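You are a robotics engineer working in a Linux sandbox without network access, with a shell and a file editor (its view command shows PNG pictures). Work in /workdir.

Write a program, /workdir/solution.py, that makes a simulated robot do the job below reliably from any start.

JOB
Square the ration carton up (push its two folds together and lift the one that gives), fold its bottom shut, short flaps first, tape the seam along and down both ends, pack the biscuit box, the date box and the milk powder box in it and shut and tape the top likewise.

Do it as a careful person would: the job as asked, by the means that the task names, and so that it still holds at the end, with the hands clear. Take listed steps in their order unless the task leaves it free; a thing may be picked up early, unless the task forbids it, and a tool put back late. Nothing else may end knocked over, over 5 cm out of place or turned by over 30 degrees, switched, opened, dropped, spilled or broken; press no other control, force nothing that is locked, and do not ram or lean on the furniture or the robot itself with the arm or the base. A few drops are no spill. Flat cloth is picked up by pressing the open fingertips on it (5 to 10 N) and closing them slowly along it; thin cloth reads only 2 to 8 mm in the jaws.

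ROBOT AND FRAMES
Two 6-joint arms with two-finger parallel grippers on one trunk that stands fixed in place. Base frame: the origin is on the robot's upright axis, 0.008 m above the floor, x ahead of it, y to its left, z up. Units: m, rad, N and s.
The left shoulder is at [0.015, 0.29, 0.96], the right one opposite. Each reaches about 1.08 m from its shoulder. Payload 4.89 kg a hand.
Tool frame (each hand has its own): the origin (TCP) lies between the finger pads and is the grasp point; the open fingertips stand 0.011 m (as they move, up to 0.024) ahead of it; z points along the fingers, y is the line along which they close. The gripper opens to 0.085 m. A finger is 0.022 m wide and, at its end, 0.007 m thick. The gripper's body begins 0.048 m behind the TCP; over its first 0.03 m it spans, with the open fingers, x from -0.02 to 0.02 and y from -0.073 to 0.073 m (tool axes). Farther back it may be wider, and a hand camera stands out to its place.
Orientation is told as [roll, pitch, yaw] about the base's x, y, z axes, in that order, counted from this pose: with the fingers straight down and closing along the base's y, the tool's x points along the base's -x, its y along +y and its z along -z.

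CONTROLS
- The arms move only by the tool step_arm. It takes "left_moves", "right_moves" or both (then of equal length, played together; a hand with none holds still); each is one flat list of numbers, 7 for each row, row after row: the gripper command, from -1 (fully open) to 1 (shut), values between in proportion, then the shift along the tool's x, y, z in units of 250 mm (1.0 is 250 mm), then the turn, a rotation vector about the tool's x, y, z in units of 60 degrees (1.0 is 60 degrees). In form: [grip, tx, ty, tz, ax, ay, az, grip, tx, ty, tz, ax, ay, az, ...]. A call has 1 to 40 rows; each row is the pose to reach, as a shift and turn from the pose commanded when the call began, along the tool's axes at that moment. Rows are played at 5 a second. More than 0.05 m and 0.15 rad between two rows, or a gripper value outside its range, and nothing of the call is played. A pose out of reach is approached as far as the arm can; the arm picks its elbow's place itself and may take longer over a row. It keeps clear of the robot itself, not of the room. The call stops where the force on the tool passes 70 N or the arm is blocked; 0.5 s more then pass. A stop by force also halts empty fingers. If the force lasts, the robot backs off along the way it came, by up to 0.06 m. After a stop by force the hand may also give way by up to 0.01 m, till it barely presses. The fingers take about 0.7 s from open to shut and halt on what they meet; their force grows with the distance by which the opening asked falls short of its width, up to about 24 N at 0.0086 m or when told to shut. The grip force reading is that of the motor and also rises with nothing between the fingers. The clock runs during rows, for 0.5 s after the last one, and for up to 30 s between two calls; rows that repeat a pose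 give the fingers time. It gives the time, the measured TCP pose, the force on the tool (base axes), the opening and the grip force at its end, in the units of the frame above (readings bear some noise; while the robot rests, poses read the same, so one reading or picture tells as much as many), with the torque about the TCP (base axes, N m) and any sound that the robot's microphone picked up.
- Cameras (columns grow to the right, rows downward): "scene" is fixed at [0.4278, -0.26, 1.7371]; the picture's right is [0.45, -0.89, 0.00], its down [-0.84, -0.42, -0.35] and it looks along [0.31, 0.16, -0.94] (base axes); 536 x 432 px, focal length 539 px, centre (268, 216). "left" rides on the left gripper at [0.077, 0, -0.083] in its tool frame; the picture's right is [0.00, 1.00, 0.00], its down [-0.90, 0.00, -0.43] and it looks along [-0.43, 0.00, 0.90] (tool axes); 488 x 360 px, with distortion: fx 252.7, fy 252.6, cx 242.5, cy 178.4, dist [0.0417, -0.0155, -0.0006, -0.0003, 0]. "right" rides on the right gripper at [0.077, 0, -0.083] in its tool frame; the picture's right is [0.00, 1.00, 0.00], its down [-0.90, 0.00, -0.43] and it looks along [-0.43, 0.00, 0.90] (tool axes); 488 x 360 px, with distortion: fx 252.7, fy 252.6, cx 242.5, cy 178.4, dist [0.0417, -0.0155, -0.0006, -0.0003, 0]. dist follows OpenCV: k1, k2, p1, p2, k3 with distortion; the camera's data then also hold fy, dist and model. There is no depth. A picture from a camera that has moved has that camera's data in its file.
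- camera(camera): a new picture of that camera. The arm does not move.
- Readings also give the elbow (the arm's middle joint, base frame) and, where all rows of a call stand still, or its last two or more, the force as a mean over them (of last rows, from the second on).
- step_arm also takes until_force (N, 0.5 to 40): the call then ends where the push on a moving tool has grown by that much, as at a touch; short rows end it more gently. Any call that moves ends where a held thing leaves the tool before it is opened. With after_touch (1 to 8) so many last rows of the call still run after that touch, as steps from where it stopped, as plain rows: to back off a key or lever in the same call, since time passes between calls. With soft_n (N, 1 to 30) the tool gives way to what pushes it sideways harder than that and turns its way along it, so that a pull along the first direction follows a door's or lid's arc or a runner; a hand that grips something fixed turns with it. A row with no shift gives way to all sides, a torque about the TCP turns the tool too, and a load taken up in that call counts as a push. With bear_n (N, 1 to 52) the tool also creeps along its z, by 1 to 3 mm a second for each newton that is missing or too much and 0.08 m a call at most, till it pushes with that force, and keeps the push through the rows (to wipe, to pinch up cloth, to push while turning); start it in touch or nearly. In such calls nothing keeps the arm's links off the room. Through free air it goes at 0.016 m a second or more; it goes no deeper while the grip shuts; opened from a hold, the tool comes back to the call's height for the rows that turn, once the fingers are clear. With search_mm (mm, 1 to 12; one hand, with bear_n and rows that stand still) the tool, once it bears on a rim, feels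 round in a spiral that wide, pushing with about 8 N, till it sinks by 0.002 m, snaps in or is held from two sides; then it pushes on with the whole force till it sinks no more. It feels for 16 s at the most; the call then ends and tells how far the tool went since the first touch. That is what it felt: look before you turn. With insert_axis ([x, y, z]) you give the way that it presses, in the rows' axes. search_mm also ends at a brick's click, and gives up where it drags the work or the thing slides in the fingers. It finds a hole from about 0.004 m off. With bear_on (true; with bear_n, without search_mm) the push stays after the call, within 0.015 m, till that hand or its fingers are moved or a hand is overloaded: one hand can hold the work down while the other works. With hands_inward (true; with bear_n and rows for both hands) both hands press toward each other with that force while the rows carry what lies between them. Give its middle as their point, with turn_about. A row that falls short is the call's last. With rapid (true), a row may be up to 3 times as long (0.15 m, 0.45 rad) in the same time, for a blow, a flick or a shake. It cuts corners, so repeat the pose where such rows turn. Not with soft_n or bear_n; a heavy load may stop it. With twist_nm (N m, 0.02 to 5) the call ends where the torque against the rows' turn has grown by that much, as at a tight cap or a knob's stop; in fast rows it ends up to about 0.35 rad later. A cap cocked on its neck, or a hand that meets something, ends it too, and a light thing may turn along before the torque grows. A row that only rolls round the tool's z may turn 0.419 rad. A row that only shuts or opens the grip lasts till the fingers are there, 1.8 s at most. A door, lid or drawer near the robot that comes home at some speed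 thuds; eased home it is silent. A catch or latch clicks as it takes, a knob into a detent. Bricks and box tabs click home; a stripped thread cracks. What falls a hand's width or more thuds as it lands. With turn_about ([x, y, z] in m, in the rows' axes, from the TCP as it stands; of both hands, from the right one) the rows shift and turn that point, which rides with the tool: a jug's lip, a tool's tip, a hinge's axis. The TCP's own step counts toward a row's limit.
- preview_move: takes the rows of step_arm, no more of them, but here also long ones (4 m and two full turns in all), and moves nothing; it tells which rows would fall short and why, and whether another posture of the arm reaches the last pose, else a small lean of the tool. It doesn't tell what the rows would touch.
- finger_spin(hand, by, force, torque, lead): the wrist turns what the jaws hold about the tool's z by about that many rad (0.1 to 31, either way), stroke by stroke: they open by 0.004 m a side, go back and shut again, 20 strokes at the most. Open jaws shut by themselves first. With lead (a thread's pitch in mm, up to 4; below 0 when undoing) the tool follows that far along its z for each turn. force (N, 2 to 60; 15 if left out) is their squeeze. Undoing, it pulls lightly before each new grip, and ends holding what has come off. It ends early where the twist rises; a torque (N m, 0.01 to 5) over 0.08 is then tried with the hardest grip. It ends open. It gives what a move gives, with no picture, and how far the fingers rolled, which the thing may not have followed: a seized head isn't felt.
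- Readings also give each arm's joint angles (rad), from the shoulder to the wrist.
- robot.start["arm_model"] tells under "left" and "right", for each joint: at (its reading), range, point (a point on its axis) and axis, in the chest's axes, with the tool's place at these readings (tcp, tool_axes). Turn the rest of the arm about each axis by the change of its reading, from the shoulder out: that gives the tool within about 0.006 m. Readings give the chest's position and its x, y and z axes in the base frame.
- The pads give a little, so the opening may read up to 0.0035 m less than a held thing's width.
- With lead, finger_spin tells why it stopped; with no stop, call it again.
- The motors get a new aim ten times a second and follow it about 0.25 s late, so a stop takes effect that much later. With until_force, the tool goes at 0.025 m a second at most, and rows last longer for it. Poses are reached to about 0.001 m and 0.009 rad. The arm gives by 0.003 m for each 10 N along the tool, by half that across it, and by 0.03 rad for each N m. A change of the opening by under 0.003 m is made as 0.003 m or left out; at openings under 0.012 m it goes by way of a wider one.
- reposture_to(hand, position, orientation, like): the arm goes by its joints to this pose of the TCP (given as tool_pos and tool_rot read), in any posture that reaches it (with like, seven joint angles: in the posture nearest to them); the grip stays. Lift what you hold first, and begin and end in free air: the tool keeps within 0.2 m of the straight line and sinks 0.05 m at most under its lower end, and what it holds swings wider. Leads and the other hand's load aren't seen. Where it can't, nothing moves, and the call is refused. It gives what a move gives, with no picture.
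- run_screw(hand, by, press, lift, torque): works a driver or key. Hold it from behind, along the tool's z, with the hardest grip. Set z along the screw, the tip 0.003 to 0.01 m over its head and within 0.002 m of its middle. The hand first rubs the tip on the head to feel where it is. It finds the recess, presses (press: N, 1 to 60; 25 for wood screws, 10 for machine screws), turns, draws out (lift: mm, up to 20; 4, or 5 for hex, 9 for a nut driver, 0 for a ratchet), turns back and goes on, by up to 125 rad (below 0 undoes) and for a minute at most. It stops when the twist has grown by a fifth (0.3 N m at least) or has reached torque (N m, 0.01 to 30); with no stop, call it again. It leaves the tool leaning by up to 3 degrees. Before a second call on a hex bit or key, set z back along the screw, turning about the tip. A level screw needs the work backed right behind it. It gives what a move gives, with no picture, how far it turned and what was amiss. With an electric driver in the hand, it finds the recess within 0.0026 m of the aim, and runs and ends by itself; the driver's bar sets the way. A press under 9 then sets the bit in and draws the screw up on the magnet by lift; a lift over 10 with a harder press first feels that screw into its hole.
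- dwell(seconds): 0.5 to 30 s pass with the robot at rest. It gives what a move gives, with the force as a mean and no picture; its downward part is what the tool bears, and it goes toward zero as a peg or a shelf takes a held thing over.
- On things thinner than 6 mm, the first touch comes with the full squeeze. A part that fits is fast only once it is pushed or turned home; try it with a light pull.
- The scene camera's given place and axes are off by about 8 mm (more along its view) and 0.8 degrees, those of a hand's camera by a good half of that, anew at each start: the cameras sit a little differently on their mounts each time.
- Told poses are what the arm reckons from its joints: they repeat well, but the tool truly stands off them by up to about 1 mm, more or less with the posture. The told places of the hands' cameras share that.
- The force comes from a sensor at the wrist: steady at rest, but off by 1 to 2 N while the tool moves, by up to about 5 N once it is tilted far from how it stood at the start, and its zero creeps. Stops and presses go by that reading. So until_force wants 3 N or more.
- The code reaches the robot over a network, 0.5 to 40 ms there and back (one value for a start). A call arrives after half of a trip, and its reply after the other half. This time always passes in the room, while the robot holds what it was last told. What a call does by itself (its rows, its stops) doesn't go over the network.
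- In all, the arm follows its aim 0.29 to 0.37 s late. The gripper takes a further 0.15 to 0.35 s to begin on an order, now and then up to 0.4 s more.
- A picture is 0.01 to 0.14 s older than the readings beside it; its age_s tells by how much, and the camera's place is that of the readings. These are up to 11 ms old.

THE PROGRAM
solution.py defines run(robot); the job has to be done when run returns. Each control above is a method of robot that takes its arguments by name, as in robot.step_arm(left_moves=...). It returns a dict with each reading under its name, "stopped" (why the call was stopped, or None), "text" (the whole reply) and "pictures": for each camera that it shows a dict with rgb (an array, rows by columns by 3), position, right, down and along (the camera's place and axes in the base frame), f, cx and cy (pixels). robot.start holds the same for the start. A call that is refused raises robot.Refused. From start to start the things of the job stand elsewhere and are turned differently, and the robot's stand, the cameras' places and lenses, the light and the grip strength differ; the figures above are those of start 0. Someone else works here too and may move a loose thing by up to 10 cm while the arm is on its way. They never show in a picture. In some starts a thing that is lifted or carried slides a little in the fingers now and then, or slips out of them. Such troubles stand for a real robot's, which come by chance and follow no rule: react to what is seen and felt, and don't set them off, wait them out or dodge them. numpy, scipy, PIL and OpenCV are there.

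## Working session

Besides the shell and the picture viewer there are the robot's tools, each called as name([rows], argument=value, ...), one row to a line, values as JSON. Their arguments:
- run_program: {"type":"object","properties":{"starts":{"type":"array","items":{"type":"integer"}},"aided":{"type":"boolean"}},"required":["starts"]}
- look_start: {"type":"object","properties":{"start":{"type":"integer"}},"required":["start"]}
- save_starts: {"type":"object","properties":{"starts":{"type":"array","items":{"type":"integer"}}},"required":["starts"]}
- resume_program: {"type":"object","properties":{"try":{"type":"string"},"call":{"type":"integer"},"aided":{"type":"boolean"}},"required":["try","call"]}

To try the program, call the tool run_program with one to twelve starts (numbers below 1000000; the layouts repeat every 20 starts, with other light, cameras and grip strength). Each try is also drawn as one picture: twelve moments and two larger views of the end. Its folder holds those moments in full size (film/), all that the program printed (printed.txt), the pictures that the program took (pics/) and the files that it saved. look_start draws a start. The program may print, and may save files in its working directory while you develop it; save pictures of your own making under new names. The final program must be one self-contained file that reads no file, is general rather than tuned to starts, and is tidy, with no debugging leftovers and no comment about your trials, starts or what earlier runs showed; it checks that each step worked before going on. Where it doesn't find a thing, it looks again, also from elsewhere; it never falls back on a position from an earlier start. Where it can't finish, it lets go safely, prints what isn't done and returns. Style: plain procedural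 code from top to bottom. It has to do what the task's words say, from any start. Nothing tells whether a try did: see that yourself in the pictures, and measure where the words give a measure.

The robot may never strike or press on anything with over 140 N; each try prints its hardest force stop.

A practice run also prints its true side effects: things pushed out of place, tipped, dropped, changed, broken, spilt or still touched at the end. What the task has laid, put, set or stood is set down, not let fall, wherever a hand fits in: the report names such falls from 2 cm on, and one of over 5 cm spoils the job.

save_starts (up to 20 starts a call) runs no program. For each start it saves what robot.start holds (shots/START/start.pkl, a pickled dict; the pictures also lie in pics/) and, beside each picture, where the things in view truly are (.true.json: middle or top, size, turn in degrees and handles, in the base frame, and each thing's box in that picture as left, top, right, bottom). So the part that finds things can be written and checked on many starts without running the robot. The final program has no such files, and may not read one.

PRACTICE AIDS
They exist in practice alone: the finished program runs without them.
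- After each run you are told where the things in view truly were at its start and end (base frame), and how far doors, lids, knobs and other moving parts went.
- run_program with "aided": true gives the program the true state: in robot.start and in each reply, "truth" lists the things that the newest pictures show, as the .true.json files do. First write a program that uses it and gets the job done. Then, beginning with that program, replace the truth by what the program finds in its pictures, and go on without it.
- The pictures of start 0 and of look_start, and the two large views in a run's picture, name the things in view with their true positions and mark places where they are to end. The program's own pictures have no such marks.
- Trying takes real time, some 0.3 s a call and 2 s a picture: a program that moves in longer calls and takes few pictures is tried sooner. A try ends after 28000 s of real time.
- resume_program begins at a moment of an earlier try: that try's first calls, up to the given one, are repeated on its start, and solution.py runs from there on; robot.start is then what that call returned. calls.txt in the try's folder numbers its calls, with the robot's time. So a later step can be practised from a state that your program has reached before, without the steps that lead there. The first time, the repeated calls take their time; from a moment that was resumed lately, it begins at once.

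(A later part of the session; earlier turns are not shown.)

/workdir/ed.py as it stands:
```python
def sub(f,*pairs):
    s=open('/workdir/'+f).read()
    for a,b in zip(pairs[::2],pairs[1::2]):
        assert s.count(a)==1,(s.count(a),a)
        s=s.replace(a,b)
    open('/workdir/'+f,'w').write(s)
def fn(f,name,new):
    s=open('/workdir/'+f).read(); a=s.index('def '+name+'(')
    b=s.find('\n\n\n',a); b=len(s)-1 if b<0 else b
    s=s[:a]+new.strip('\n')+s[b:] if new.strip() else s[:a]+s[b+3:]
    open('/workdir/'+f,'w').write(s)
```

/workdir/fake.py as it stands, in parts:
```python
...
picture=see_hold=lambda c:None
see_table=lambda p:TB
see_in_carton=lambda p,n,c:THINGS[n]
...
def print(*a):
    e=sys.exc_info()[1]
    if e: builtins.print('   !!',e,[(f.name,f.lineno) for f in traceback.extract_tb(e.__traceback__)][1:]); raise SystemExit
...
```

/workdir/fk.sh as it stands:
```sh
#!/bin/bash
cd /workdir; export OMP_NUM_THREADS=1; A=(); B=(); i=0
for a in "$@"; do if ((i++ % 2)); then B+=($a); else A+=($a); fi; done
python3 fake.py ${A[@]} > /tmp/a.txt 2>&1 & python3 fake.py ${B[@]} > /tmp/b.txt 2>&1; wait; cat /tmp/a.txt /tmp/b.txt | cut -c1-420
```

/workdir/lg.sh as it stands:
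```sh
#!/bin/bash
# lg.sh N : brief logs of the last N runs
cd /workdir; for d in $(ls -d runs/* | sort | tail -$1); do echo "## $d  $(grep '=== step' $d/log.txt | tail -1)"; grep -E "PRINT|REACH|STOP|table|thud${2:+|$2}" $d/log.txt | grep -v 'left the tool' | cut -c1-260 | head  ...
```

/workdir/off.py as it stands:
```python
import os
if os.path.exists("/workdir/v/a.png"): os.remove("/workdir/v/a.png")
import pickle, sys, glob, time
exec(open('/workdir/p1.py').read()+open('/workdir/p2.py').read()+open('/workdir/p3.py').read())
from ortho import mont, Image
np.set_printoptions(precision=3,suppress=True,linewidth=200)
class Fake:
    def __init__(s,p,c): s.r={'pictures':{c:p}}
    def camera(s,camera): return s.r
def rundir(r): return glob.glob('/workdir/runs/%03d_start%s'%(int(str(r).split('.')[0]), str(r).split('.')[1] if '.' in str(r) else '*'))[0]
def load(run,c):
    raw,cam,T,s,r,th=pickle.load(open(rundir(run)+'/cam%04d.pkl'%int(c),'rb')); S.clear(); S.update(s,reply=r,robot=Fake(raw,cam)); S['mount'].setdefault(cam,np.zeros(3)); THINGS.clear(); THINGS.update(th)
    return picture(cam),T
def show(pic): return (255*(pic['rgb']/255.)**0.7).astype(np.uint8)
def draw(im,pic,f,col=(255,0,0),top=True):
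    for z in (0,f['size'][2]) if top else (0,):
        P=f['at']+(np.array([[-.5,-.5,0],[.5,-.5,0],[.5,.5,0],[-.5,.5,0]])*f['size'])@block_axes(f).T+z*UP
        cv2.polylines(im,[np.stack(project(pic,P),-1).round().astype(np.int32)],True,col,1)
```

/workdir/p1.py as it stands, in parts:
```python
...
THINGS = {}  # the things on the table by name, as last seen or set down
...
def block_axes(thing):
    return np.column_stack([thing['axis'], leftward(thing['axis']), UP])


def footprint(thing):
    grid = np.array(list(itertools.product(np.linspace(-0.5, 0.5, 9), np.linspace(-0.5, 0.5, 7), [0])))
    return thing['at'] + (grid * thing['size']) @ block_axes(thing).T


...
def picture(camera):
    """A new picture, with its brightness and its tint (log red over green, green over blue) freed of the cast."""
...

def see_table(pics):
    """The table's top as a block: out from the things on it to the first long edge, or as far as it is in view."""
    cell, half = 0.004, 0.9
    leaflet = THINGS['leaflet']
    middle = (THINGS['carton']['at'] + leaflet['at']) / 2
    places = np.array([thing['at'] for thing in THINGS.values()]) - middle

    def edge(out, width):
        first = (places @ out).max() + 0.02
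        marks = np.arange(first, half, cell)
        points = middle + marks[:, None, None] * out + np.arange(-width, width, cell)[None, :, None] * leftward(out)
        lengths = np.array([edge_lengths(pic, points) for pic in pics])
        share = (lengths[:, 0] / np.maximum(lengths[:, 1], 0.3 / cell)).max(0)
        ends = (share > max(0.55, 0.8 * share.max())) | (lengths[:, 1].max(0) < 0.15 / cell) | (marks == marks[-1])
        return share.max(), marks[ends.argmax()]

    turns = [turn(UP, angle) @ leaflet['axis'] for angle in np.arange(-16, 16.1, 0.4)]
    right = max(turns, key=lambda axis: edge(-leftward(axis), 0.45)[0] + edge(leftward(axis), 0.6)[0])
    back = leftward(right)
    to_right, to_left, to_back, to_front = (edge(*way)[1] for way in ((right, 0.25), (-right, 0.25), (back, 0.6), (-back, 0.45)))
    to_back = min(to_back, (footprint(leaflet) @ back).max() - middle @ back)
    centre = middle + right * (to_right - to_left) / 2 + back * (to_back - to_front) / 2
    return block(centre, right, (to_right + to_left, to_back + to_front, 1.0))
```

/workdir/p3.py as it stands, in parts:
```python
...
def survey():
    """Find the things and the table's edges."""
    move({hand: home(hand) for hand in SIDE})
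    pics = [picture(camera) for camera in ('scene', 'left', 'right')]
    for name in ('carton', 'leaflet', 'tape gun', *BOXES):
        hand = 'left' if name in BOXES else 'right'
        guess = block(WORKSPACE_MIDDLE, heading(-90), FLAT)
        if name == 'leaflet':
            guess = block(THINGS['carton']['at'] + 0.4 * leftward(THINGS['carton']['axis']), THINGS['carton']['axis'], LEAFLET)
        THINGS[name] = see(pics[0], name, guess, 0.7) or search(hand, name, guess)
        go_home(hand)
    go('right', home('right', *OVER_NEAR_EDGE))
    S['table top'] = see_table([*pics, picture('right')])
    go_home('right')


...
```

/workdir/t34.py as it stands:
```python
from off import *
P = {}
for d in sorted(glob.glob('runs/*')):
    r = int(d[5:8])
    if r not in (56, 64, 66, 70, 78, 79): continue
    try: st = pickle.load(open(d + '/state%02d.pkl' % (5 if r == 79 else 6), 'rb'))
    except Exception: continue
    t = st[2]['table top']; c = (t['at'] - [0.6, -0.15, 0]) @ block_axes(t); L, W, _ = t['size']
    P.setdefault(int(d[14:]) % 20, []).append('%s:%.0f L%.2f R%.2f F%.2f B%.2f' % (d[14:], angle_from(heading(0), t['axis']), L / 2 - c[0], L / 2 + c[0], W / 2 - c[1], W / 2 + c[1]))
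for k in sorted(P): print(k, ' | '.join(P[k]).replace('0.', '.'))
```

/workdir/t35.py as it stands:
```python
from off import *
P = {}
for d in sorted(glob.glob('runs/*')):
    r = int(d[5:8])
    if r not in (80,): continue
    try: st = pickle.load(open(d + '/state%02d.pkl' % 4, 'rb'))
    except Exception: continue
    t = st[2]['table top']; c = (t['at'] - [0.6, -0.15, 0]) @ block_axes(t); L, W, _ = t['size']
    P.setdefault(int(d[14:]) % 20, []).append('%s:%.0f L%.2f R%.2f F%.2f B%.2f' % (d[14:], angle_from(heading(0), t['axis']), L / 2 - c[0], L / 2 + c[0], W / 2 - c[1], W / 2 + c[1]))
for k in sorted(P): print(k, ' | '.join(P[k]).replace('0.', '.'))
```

run_program(starts=[84,44,55,46,82,61], aided=true)

```text
start 84: the program ran to its end; ended at 328 s after 191 calls; force stops 0; side effects: none; picture: runs/080_start84/film.png
truly, at the start (base frame, m): biscuit box middle [0.472, 0.186, 0.766], turned 33.0 degrees; ration carton inside top [0.299, -0.043, 0.837], turned -84.0 degrees; date box middle [0.519, 0.054, 0.764], turned -174.0 degrees; milk powder box middle [0.625, 0.173, 0.768], turned -28.0 degrees; leaflet middle [0.779, -0.187, 0.881], turned -86.0 degrees; ration carton back top flap middle [0.454, -0.199, 0.76], turned to 0.0 degrees (shut 90.0, open 0.0); ration carton right top flap middle [0.453, -0.234, 0.753], turned to -0.0 degrees (shut 90.0, open 0.0); ration carton back wall middle [0.36, -0.208, 0.76], turned to 178.0 degrees (shut 90.0, open 0.0); ration carton front top flap middle [0.437, -0.03, 0.75], turned to 0.0 degrees (shut 90.0, open 0.0); ration carton right wall middle [0.364, -0.243, 0.753], turned to 2.0 degrees (shut 90.0, open 0.0); ration carton left top flap middle [0.43, 0.005, 0.757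], turned to 0.0 degrees (shut 90.0, open 0.0); ration carton left wall middle [0.34, -0.004, 0.757], turned to 2.0 degrees (shut 90.0, open 0.0); ration carton back bottom flap middle [0.267, -0.217, 0.76], turned to 0.0 degrees (shut 90.0, open 0.0); ration carton right bottom flap middle [0.274, -0.252, 0.753], turned to -0.0 degrees (shut 90.0, open 0.0); red tape gun middle [0.472, -0.533, 0.777], turned 16.0 degrees
truly, at the end (base frame, m): biscuit box middle [0.472, 0.186, 0.766], turned 33.0 degrees; date box middle [0.519, 0.054, 0.764], turned -174.0 degrees; milk powder box middle [0.625, 0.173, 0.768], turned -28.0 degrees; red tape gun middle [0.472, -0.533, 0.777], turned 16.0 degrees
truly, parts that move: ration carton back top flap turns from 90 (shut) to 0 (open) degrees: 0 at the start, 0 to 0 on the way, 0 at the end; ration carton right top flap turns from 90 (shut) to 0 (open) degrees: -0 at the start, -0 to -0 on the way, -0 at the end; ration carton back wall turns from 90 (shut) to 0 (open) degrees: 178 at the start, 178 to 178 on the way, 178 at the end; ration carton front top flap turns from 90 (shut) to 0 (open) degrees: 0 at the start, 0 to 0 on the way, 0 at the end; ration carton right wall turns from 90 (shut) to 0 (open) degrees: 2 at the start, 2 to 2 on the way, 2 at the end; ration carton left top flap turns from 90 (shut) to 0 (open) degrees: 0 at the start, 0 to 0 on the way, 0 at the end; ration carton left wall turns from 90 (shut) to 0 (open) degrees: 2 at the start, 2 to 2 on the way, 2 at the end; ration carton back bottom flap turns from 90 (shut) to 0 (open) degrees: 0 at the start, 0 to 0 on the way, 0 at the end
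Trying again, since the fingers did not come down on the bare table
The carton is packed and taped.

start 44: the program ran to its end; ended at 161 s after 66 calls; force stops 0; side effects: none; picture: runs/080_start44/film.png
truly, at the start (base frame, m): biscuit box middle [0.472, 0.186, 0.764], turned 33.0 degrees; ration carton inside top [0.299, -0.043, 0.834], turned -84.0 degrees; date box middle [0.519, 0.054, 0.762], turned -174.0 degrees; milk powder box middle [0.625, 0.173, 0.766], turned -28.0 degrees; ration carton back top flap middle [0.454, -0.199, 0.758], turned to 0.0 degrees (shut 90.0, open 0.0); ration carton right top flap middle [0.453, -0.234, 0.751], turned to -0.0 degrees (shut 90.0, open 0.0); leaflet middle [0.779, -0.187, 0.879], turned -86.0 degrees; ration carton front top flap middle [0.437, -0.03, 0.748], turned to 0.0 degrees (shut 90.0, open 0.0); ration carton left top flap middle [0.43, 0.005, 0.755], turned to 0.0 degrees (shut 90.0, open 0.0); ration carton back wall middle [0.36, -0.208, 0.758], turned to 178.0 degrees (shut 90.0, open 0.0); ration carton right wall middle [0.364, -0.243, 0.751], turned to 2.0 degrees (shut 90.0, open 0.0); ration carton left wall middle [0.34, -0.004, 0.755], turned to 2.0 degrees (shut 90.0, open 0.0); ration carton back bottom flap middle [0.267, -0.217, 0.758], turned to 0.0 degrees (shut 90.0, open 0.0); ration carton right bottom flap middle [0.274, -0.252, 0.751], turned to -0.0 degrees (shut 90.0, open 0.0); ration carton front bottom flap middle [0.25, -0.048, 0.748], turned to 0.0 degrees (shut 90.0, open 0.0); ration carton left bottom flap middle [0.251, -0.013, 0.755], turned to 0.0 degrees (shut 90.0, open 0.0)
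truly, at the end (base frame, m): ration carton middle [0.344, -0.039, 0.748], turned -84.0 degrees; biscuit box middle [0.472, 0.186, 0.764], turned 33.0 degrees; date box middle [0.519, 0.054, 0.762], turned -174.0 degrees; milk powder box middle [0.625, 0.173, 0.766], turned -28.0 degrees; red tape gun middle [0.472, -0.533, 0.775], turned 16.0 degrees
truly, parts that move: ration carton back top flap turns from 90 (shut) to 0 (open) degrees: 0 at the start, 0 to 0 on the way, 0 at the end; ration carton right top flap turns from 90 (shut) to 0 (open) degrees: -0 at the start, -0 to -0 on the way, -0 at the end; ration carton front top flap turns from 90 (shut) to 0 (open) degrees: 0 at the start, 0 to 0 on the way, 0 at the end; ration carton left top flap turns from 90 (shut) to 0 (open) degrees: 0 at the start, 0 to 0 on the way, 0 at the end; ration carton back wall turns from 90 (shut) to 0 (open) degrees: 178 at the start, 178 to 178 on the way, 178 at the end; ration carton right wall turns from 90 (shut) to 0 (open) degrees: 2 at the start, 2 to 2 on the way, 2 at the end; ration carton left wall turns from 90 (shut) to 0 (open) degrees: 2 at the start, 2 to 2 on the way, 2 at the end; ration carton back bottom flap turns from 90 (shut) to 0 (open) degrees: 0 at the start, 0 to 0 on the way, 0 at the end
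The carton is packed and taped.

start 55: the program ran to its end; ended at 144 s after 58 calls; force stops 0; side effects: none; picture: runs/080_start55/film.png
truly, at the start (base frame, m): ration carton middle [0.506, -0.181, 0.745], turned -88.0 degrees; biscuit box middle [0.526, 0.068, 0.761], turned 23.0 degrees; ration carton inside top [0.461, -0.182, 0.832], turned -88.0 degrees; date box middle [0.464, 0.219, 0.759], turned -50.0 degrees; milk powder box middle [0.666, 0.105, 0.763], turned 178.0 degrees; ration carton back wall middle [0.512, -0.351, 0.755], turned to 178.0 degrees (shut 90.0, open 0.0); ration carton back top flap middle [0.605, -0.347, 0.755], turned to 0.0 degrees (shut 90.0, open 0.0); ration carton right wall middle [0.513, -0.386, 0.748], turned to 2.0 degrees (shut 90.0, open 0.0); ration carton right top flap middle [0.603, -0.382, 0.748], turned to -0.0 degrees (shut 90.0, open 0.0); ration carton back bottom flap middle [0.418, -0.354, 0.755], turned to 0.0 degrees (shut 90.0, open 0.0); ration carton right bottom flap middle [0.423, -0.389, 0.748], turned to -0.0 degrees (shut 90.0, open 0.0); ration carton front top flap middle [0.599, -0.177, 0.745], turned to 0.0 degrees (shut 90.0, open 0.0); ration carton left wall middle [0.504, -0.146, 0.752], turned to 2.0 degrees (shut 90.0, open 0.0); ration carton left top flap middle [0.594, -0.142, 0.752], turned to 0.0 degrees (shut 90.0, open 0.0); ration carton front bottom flap middle [0.412, -0.184, 0.745], turned to 0.0 degrees (shut 90.0, open 0.0); ration carton left bottom flap middle [0.414, -0.149, 0.752], turned to 0.0 degrees (shut 90.0, open 0.0)
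truly, at the end (base frame, m): ration carton middle [0.506, -0.181, 0.745], turned -88.0 degrees; biscuit box middle [0.526, 0.068, 0.761], turned 23.0 degrees; ration carton inside top [0.461, -0.182, 0.832], turned -88.0 degrees; date box middle [0.464, 0.219, 0.759], turned -50.0 degrees; milk powder box middle [0.666, 0.105, 0.763], turned 178.0 degrees
truly, parts that move: ration carton back wall turns from 90 (shut) to 0 (open) degrees: 178 at the start, 178 to 178 on the way, 178 at the end; ration carton back top flap turns from 90 (shut) to 0 (open) degrees: 0 at the start, 0 to 0 on the way, 0 at the end; ration carton right wall turns from 90 (shut) to 0 (open) degrees: 2 at the start, 2 to 2 on the way, 2 at the end; ration carton right top flap turns from 90 (shut) to 0 (open) degrees: -0 at the start, -0 to -0 on the way, -0 at the end; ration carton back bottom flap turns from 90 (shut) to 0 (open) degrees: 0 at the start, 0 to 0 on the way, 0 at the end; ration carton right bottom flap turns from 90 (shut) to 0 (open) degrees: -0 at the start, -0 to -0 on the way, -0 at the end; ration carton front top flap turns from 90 (shut) to 0 (open) degrees: 0 at the start, 0 to 0 on the way, 0 at the end; ration carton left wall turns from 90 (shut) to 0 (open) degrees: 2 at the start, 2 to 2 on the way, 2 at the end
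The carton is packed and taped.

start 46: the program ran to its end; ended at 137 s after 48 calls; force stops 0; side effects: none; picture: runs/080_start46/film.png
truly, at the start (base frame, m): ration carton middle [0.678, -0.129, 0.745], turned -39.0 degrees; biscuit box middle [0.425, 0.061, 0.762], turned -43.0 degrees; ration carton inside top [0.65, -0.164, 0.832], turned -39.0 degrees; date box middle [0.554, 0.058, 0.76], turned -105.0 degrees; milk powder box middle [0.636, 0.209, 0.764], turned -16.0 degrees; ration carton back bottom flap middle [0.751, -0.309, 0.755], turned to 0.0 degrees (shut 90.0, open 0.0); ration carton front bottom flap middle [0.619, -0.202, 0.745], turned to 0.0 degrees (shut 90.0, open 0.0); ration carton left bottom flap middle [0.594, -0.177, 0.752], turned to 0.0 degrees (shut 90.0, open 0.0); ration carton right bottom flap middle [0.781, -0.328, 0.748], turned to -0.0 degrees (shut 90.0, open 0.0); ration carton back wall middle [0.81, -0.236, 0.755], turned to 178.0 degrees (shut 90.0, open 0.0); ration carton left wall middle [0.651, -0.107, 0.752], turned to 2.0 degrees (shut 90.0, open 0.0); ration carton back top flap middle [0.869, -0.163, 0.755], turned to 0.0 degrees (shut 90.0, open 0.0); ration carton front top flap middle [0.738, -0.056, 0.745], turned to 0.0 degrees (shut 90.0, open 0.0); ration carton left top flap middle [0.708, -0.037, 0.752], turned to 0.0 degrees (shut 90.0, open 0.0); red tape gun middle [0.902, -0.424, 0.773], turned 54.0 degrees; leaflet middle [0.971, 0.088, 0.876], turned -58.0 degrees
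truly, at the end (base frame, m): ration carton middle [0.678, -0.129, 0.745], turned -39.0 degrees; biscuit box middle [0.425, 0.061, 0.762], turned -43.0 degrees; ration carton inside top [0.65, -0.164, 0.832], turned -39.0 degrees; date box middle [0.554, 0.058, 0.76], turned -105.0 degrees; milk powder box middle [0.636, 0.209, 0.764], turned -16.0 degrees
truly, parts that move: ration carton back bottom flap turns from 90 (shut) to 0 (open) degrees: 0 at the start, 0 to 0 on the way, 0 at the end; ration carton front bottom flap turns from 90 (shut) to 0 (open) degrees: 0 at the start, 0 to 0 on the way, 0 at the end; ration carton left bottom flap turns from 90 (shut) to 0 (open) degrees: 0 at the start, 0 to 0 on the way, 0 at the end; ration carton right bottom flap turns from 90 (shut) to 0 (open) degrees: -0 at the start, -0 to -0 on the way, -0 at the end; ration carton back wall turns from 90 (shut) to 0 (open) degrees: 178 at the start, 178 to 178 on the way, 178 at the end; ration carton left wall turns from 90 (shut) to 0 (open) degrees: 2 at the start, 2 to 2 on the way, 2 at the end; ration carton back top flap turns from 90 (shut) to 0 (open) degrees: 0 at the start, 0 to 0 on the way, 0 at the end; ration carton front top flap turns from 90 (shut) to 0 (open) degrees: 0 at the start, 0 to 0 on the way, 0 at the end
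The carton is packed and taped.

start 82: the program ran to its end; ended at 207 s after 86 calls; force stops 0; side effects: none; picture: runs/080_start82/film.png
truly, at the start (base frame, m): ration carton middle [0.658, -0.137, 0.735], turned -69.0 degrees; biscuit box middle [0.456, 0.019, 0.751], turned 163.0 degrees; ration carton inside top [0.616, -0.153, 0.822], turned -69.0 degrees; date box middle [0.533, 0.101, 0.749], turned -44.0 degrees; milk powder box middle [0.654, 0.161, 0.753], turned 170.0 degrees; ration carton back wall middle [0.72, -0.295, 0.745], turned to 178.0 degrees (shut 90.0, open 0.0); ration carton back bottom flap middle [0.632, -0.329, 0.745], turned to 0.0 degrees (shut 90.0, open 0.0); ration carton back top flap middle [0.807, -0.261, 0.745], turned to 0.0 degrees (shut 90.0, open 0.0); ration carton front bottom flap middle [0.571, -0.171, 0.735], turned to 0.0 degrees (shut 90.0, open 0.0); ration carton left wall middle [0.645, -0.104, 0.742], turned to 2.0 degrees (shut 90.0, open 0.0); ration carton left bottom flap middle [0.561, -0.137, 0.742], turned to 0.0 degrees (shut 90.0, open 0.0); ration carton front top flap middle [0.745, -0.103, 0.735], turned to 0.0 degrees (shut 90.0, open 0.0); red tape gun middle [0.924, -0.401, 0.762], turned 30.0 degrees; ration carton left top flap middle [0.729, -0.071, 0.742], turned to 0.0 degrees (shut 90.0, open 0.0)
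truly, at the end (base frame, m): ration carton middle [0.658, -0.137, 0.735], turned -69.0 degrees; biscuit box middle [0.456, 0.019, 0.751], turned 163.0 degrees; ration carton inside top [0.616, -0.153, 0.822], turned -69.0 degrees; date box middle [0.533, 0.101, 0.749], turned -44.0 degrees; milk powder box middle [0.654, 0.161, 0.753], turned 170.0 degrees
truly, parts that move: ration carton back wall turns from 90 (shut) to 0 (open) degrees: 178 at the start, 178 to 178 on the way, 178 at the end; ration carton back bottom flap turns from 90 (shut) to 0 (open) degrees: 0 at the start, 0 to 0 on the way, 0 at the end; ration carton back top flap turns from 90 (shut) to 0 (open) degrees: 0 at the start, 0 to 0 on the way, 0 at the end; ration carton front bottom flap turns from 90 (shut) to 0 (open) degrees: 0 at the start, 0 to 0 on the way, 0 at the end; ration carton left wall turns from 90 (shut) to 0 (open) degrees: 2 at the start, 2 to 2 on the way, 2 at the end; ration carton left bottom flap turns from 90 (shut) to 0 (open) degrees: 0 at the start, 0 to 0 on the way, 0 at the end; ration carton front top flap turns from 90 (shut) to 0 (open) degrees: 0 at the start, 0 to 0 on the way, 0 at the end; ration carton left top flap turns from 90 (shut) to 0 (open) degrees: 0 at the start, 0 to 0 on the way, 0 at the end
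Trying again, since the fingers did not come down on the bare table
The carton is packed and taped.

start 61: the program ran to its end; ended at 142 s after 51 calls; force stops 0; side effects: none; picture: runs/080_start61/film.png
truly, at the start (base frame, m): ration carton middle [0.427, -0.284, 0.737], turned -101.0 degrees; biscuit box middle [0.395, 0.052, 0.753], turned -140.0 degrees; ration carton inside top [0.383, -0.276, 0.823], turned -101.0 degrees; date box middle [0.401, -0.076, 0.751], turned -157.0 degrees; milk powder box middle [0.624, -0.037, 0.755], turned 108.0 degrees; red tape gun middle [0.372, -0.723, 0.764], turned -1.0 degrees; ration carton right top flap middle [0.476, -0.503, 0.74], turned to -0.0 degrees (shut 90.0, open 0.0); ration carton back top flap middle [0.487, -0.469, 0.746], turned to 0.0 degrees (shut 90.0, open 0.0); ration carton back wall middle [0.395, -0.451, 0.746], turned to 178.0 degrees (shut 90.0, open 0.0); ration carton left top flap middle [0.522, -0.267, 0.743], turned to 0.0 degrees (shut 90.0, open 0.0); ration carton left wall middle [0.434, -0.25, 0.743], turned to 2.0 degrees (shut 90.0, open 0.0); leaflet middle [0.797, -0.443, 0.867], turned -101.0 degrees; ration carton front top flap middle [0.519, -0.302, 0.737], turned to 0.0 degrees (shut 90.0, open 0.0); ration carton back bottom flap middle [0.303, -0.433, 0.746], turned to 0.0 degrees (shut 90.0, open 0.0); ration carton left bottom flap middle [0.345, -0.233, 0.743], turned to 0.0 degrees (shut 90.0, open 0.0); ration carton front bottom flap middle [0.335, -0.267, 0.737], turned to 0.0 degrees (shut 90.0, open 0.0)
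truly, at the end (base frame, m): biscuit box middle [0.395, 0.052, 0.753], turned -140.0 degrees; ration carton inside top [0.383, -0.276, 0.823], turned -101.0 degrees; date box middle [0.401, -0.076, 0.751], turned -157.0 degrees; milk powder box middle [0.624, -0.037, 0.755], turned 108.0 degrees
truly, parts that move: ration carton right top flap turns from 90 (shut) to 0 (open) degrees: -0 at the start, -0 to -0 on the way, -0 at the end; ration carton back top flap turns from 90 (shut) to 0 (open) degrees: 0 at the start, 0 to 0 on the way, 0 at the end; ration carton back wall turns from 90 (shut) to 0 (open) degrees: 178 at the start, 178 to 178 on the way, 178 at the end; ration carton left top flap turns from 90 (shut) to 0 (open) degrees: 0 at the start, 0 to 0 on the way, 0 at the end; ration carton left wall turns from 90 (shut) to 0 (open) degrees: 2 at the start, 2 to 2 on the way, 2 at the end; ration carton front top flap turns from 90 (shut) to 0 (open) degrees: 0 at the start, 0 to 0 on the way, 0 at the end; ration carton back bottom flap turns from 90 (shut) to 0 (open) degrees: 0 at the start, 0 to 0 on the way, 0 at the end; ration carton left bottom flap turns from 90 (shut) to 0 (open) degrees: 0 at the start, 0 to 0 on the way, 0 at the end
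The carton is packed and taped.
```

```bash
cd /workdir && ./lg.sh 6 FORCED | grep -v "step 0\|packed" | cut -c1-150; sed -e 's/(56, 64, 66, 70, 78, 79)/(80,)/; s/(5 if r == 79 else 6)/4/' t34.py > t35.py; python3 t35.py
```

```text
## runs/080_start44    53 === step 3 survey t=137
  13 FORCED onto milk powder box
  53 table 0.7446 [0.746] {'scene': array([-31.3,  -7.1,   0. ]), 'left': array([-3.9,  5.5, -1.2]), 'right': array([-1.6,  2.1, -0.5])}
## runs/080_start46    41 === step 3 survey t=120
   7 FORCED onto date box
  41 table 0.7422 [0.744] {'scene': array([ 4.6, 16.7,  0. ]), 'left': array([-1. ,  0. , -0.3]), 'right': array([3. , 4.3, 0.9])}
## runs/080_start55    48 === step 3 survey t=125
  10 FORCED onto date box
  48 table 0.7421 [0.743] {'scene': array([13.2, 17.6,  0. ]), 'left': array([-4. , -3.7, -1.2]), 'right': array([0.8, 3.1, 0.3])}
## runs/080_start61    43 === step 3 survey t=124
   7 FORCED onto milk powder box
  43 table 0.7338 [0.735] {'scene': array([-8.8,  4.4,  0. ]), 'left': array([-1.4,  0.4, -0.4]), 'right': array([-0.6,  0.4, -0.2])}
## runs/080_start82    75 === step 3 survey t=187
  10 FORCED onto carton
  24 PRINT Trying again, since the fingers did not come down on the bare table [('feel_table', 983), ('require', 249)] [[0.1, -0.3, -0.4], [0.1, 0.0, 
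  75 table 0.7325 [0.733] {'scene': array([0., 0., 0.]), 'left': array([-3.4, -0.4, -1. ]), 'right': array([0.3, 4.3, 0.1])}
## runs/080_start84   159 === step 3 survey t=284
  32 FORCED onto carton
  69 PRINT Trying again, since the fingers did not come down on the bare table [('feel_table', 983), ('require', 249)] [[-0.2, -0.4, 0.6], [0.4, 0.0, 
 159 table 0.7466 [0.748] {'scene': array([0., 0., 0.]), 'left': array([-0.7,  0.8, -0.2]), 'right': array([-4. ,  0. , -1.2])}
1 61:-101 L.38 R.87 F.32 B.37
2 82:-57 L.55 R.68 F.10 B.56
4 44:-91 L.57 R.69 F.37 B.31 | 84:-91 L.57 R.69 F.37 B.30
6 46:-60 L.55 R.72 F.14 B.56
15 55:-79 L.58 R.42 F.27 B.32
```

```bash
cd /workdir && cat > e.py <<'EOF'
from ed import *
sub('p1.py', "def see_table(pics):", "def see_table(pics, near_pic):",
'''    def edge(out, width):
        first = (places @ out).max() + 0.02
        marks = np.arange(first, half, cell)
''', '''    def edge(out, width, skipped=0.02, more_pics=()):
        marks = np.arange((places @ out).max() + skipped, half, cell)
''',
"for pic in pics])\n        share", "for pic in (*pics, *more_pics)])\n        share",
'''    to_right, to_left, to_back, to_front = (edge(*way)[1] for way in ((right, 0.25), (-right, 0.25), (back, 0.6), (-back, 0.45)))
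    to_back = min(to_back, (footprint(leaflet) @ back).max() - middle @ back)
''', '''    to_right, to_left = (edge(out, 0.25, skipped=0.08)[1] for out in (right, -right))
    to_front = edge(-back, 0.45, more_pics=[near_pic])[1]
    to_back = min(edge(back, 0.6)[1], (footprint(leaflet) @ back).max() - middle @ back)
''')
sub('p3.py', "see_table([*pics, picture('right')])", "see_table(pics, picture('right'))")
sub('fake.py', "see_table=lambda p:TB", "see_table=lambda p,q:TB")
EOF
python3 e.py; cat > t36.py <<'EOF'
from off import *
import re
P = {}
for d in sorted(glob.glob('runs/*')):
    r = int(d[5:8]); run = '%d.%s' % (r, d[14:])
    if r not in (64, 66, 70, 78, 79, 80): continue
    k = 3 if r >= 79 else 4
    try: a, b = (pickle.load(open(d + '/state%02d.pkl' % i, 'rb')) for i in (k, k + 1))
    except Exception: continue
    pics = [load(run, a[1] + i)[0] for i in (2, 3, 4)]
    near = load(run, max(n for n in (int(f[-8:-4]) for f in glob.glob(d + '/cam*.pkl')) if n <= b[1]))[0] if r == 80 else pics[2]
    THINGS.update(b[3]); t = see_table(pics, near); o = b[2]['table top']
    def f(t):
        c = (t['at'] - [0.6, -0.15, 0]) @ block_axes(t); L, W, _ = t['size']; return np.array([L / 2 - c[0], L / 2 + c[0], W / 2 - c[1], W / 2 + c[1]])
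    side = min(t['size'][0] / 2 - abs((x['at'] - t['at']) @ t['axis']) for x in THINGS.values()); P[run] = side
    if r == 80 or abs(f(t) - f(o)).max() > 0.02: print(run, f(o).round(2), f(t).round(2))
print(sorted((round(float(v), 2), k) for k, v in P.items())[:5])
EOF
python3 t36.py
```

```text
80.44 [0.57 0.69 0.37 0.31] [0.62 0.68 0.38 0.29]
80.46 [0.55 0.72 0.14 0.56] [0.55 0.72 0.14 0.56]
80.55 [0.58 0.42 0.27 0.32] [0.57 0.68 0.27 0.32]
80.61 [0.38 0.87 0.32 0.37] [0.38 0.87 0.32 0.37]
80.82 [0.55 0.68 0.1  0.56] [0.55 0.7  0.11 0.56]
80.84 [0.57 0.69 0.37 0.3 ] [0.57 0.69 0.37 0.3 ]
[(0.12, '70.59'), (0.13, '79.79'), (0.15, '70.73'), (0.16, '64.53'), (0.17, '64.51')]
```

```bash
cd /workdir && cat p1.py p2.py p3.py > solution.py && python3 -m py_compile solution.py && awk 'length>130{print FILENAME": "FNR}' solution.py; python3 - <<'EOF'
import ast, re
s = open('/workdir/solution.py').read(); t = ast.parse(s)
names = [n.name for n in t.body if isinstance(n, ast.FunctionDef)] + [x.id for n in t.body if isinstance(n, ast.Assign) for g in n.targets for x in ast.walk(g) if isinstance(x, ast.Name)]
used = [n.id for n in ast.walk(t) if isinstance(n, ast.Name) and isinstance(n.ctx, ast.Load)]
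print('unused', [n for n in names if n not in used], len(s.split('\n')))
print(re.findall(r'.*(?:open\(|pickle|truth|imwrite|trial|debug|start \d|TODO).*', s))
EOF
timeout 400 ./fk.sh 10 11 12 13 14 15 16 17 18 | cut -c1-170; ls runs/079_start85/pics | head -5
```

```text
solution.py: 1243
unused ['run'] 1679
[]
10 {s: [ 0.6  -0.22] -88 m0.028, c: [0.55 0.03] 160 m0.026, parks: 3, gun: [(0, 48, 0)@0.00, (0, 48, 0)@0.00]} t=1027 cpu=9
12 {s: [ 0.55 -0.16] -86 m0.028, c: [0.53 0.03] 150 m0.026, parks: 3, gun: [(0, 48, 0)@0.00, (0, 48, 0)@0.00]} t=1068 cpu=12
14 {s: [ 0.54 -0.26] -96 m0.025, c: [0.53 0.01] 160 m0.026, parks: 3, gun: [(0, 48, 0)@0.00, (0, 48, 0)@0.00]} t=1002 cpu=12
16 {s: [ 0.52 -0.23] -94 m0.028, c: [ 0.52 -0.02] 142 m0.025, parks: 2, gun: [(0, 48, 0)@0.00, (0, 48, 0)@0.00]} t=1006 cpu=31
18 {s: [ 0.49 -0.08] -90 m0.027, c: [0.53 0.01] 160 m0.026, parks: 2, gun: [(0, 32, -8)@0.00, (0, 48, 0)@0.08, (0, 48, 0)@0.07, (0, 32, -8)@0.07]} t=1056 cpu=15
11 {s: [ 0.71 -0.2 ] -93 m0.020, c: [ 0.68 -0.11] 170 m0.014, parks: 2, gun: [(0, 48, -8)@0.00, (0, 48, -8)@0.00]} t=1039 cpu=34
13 {s: [0.47 0.06] -102 m0.019, c: [ 0.45 -0.01] 140 m0.008, parks: 3, gun: [(0, 48, 0)@0.00, (0, 48, 0)@0.00]} t=1066 cpu=43 
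      back leftdo_job (-0.219, 'do_job:1645/shut_flaps:1500')
15 {s: [ 0.52 -0.18] -88 m0.024, c: [ 0.5  -0.01] 142 m0.023, parks: 3, gun: [(0, 48, 0)@0.00, (0, 48, 0)@0.00]} t=1033 cpu=18
17 {s: [ 0.51 -0.14] -99 m0.022, c: [0.53 0.03] 150 m0.026, parks: 3, gun: [(0, 48, 0)@0.00, (0, 48, 0)@0.00]} t=1059 cpu=18
000_left.json
000_left.png
000_right.json
000_right.png
000_scene.json
```

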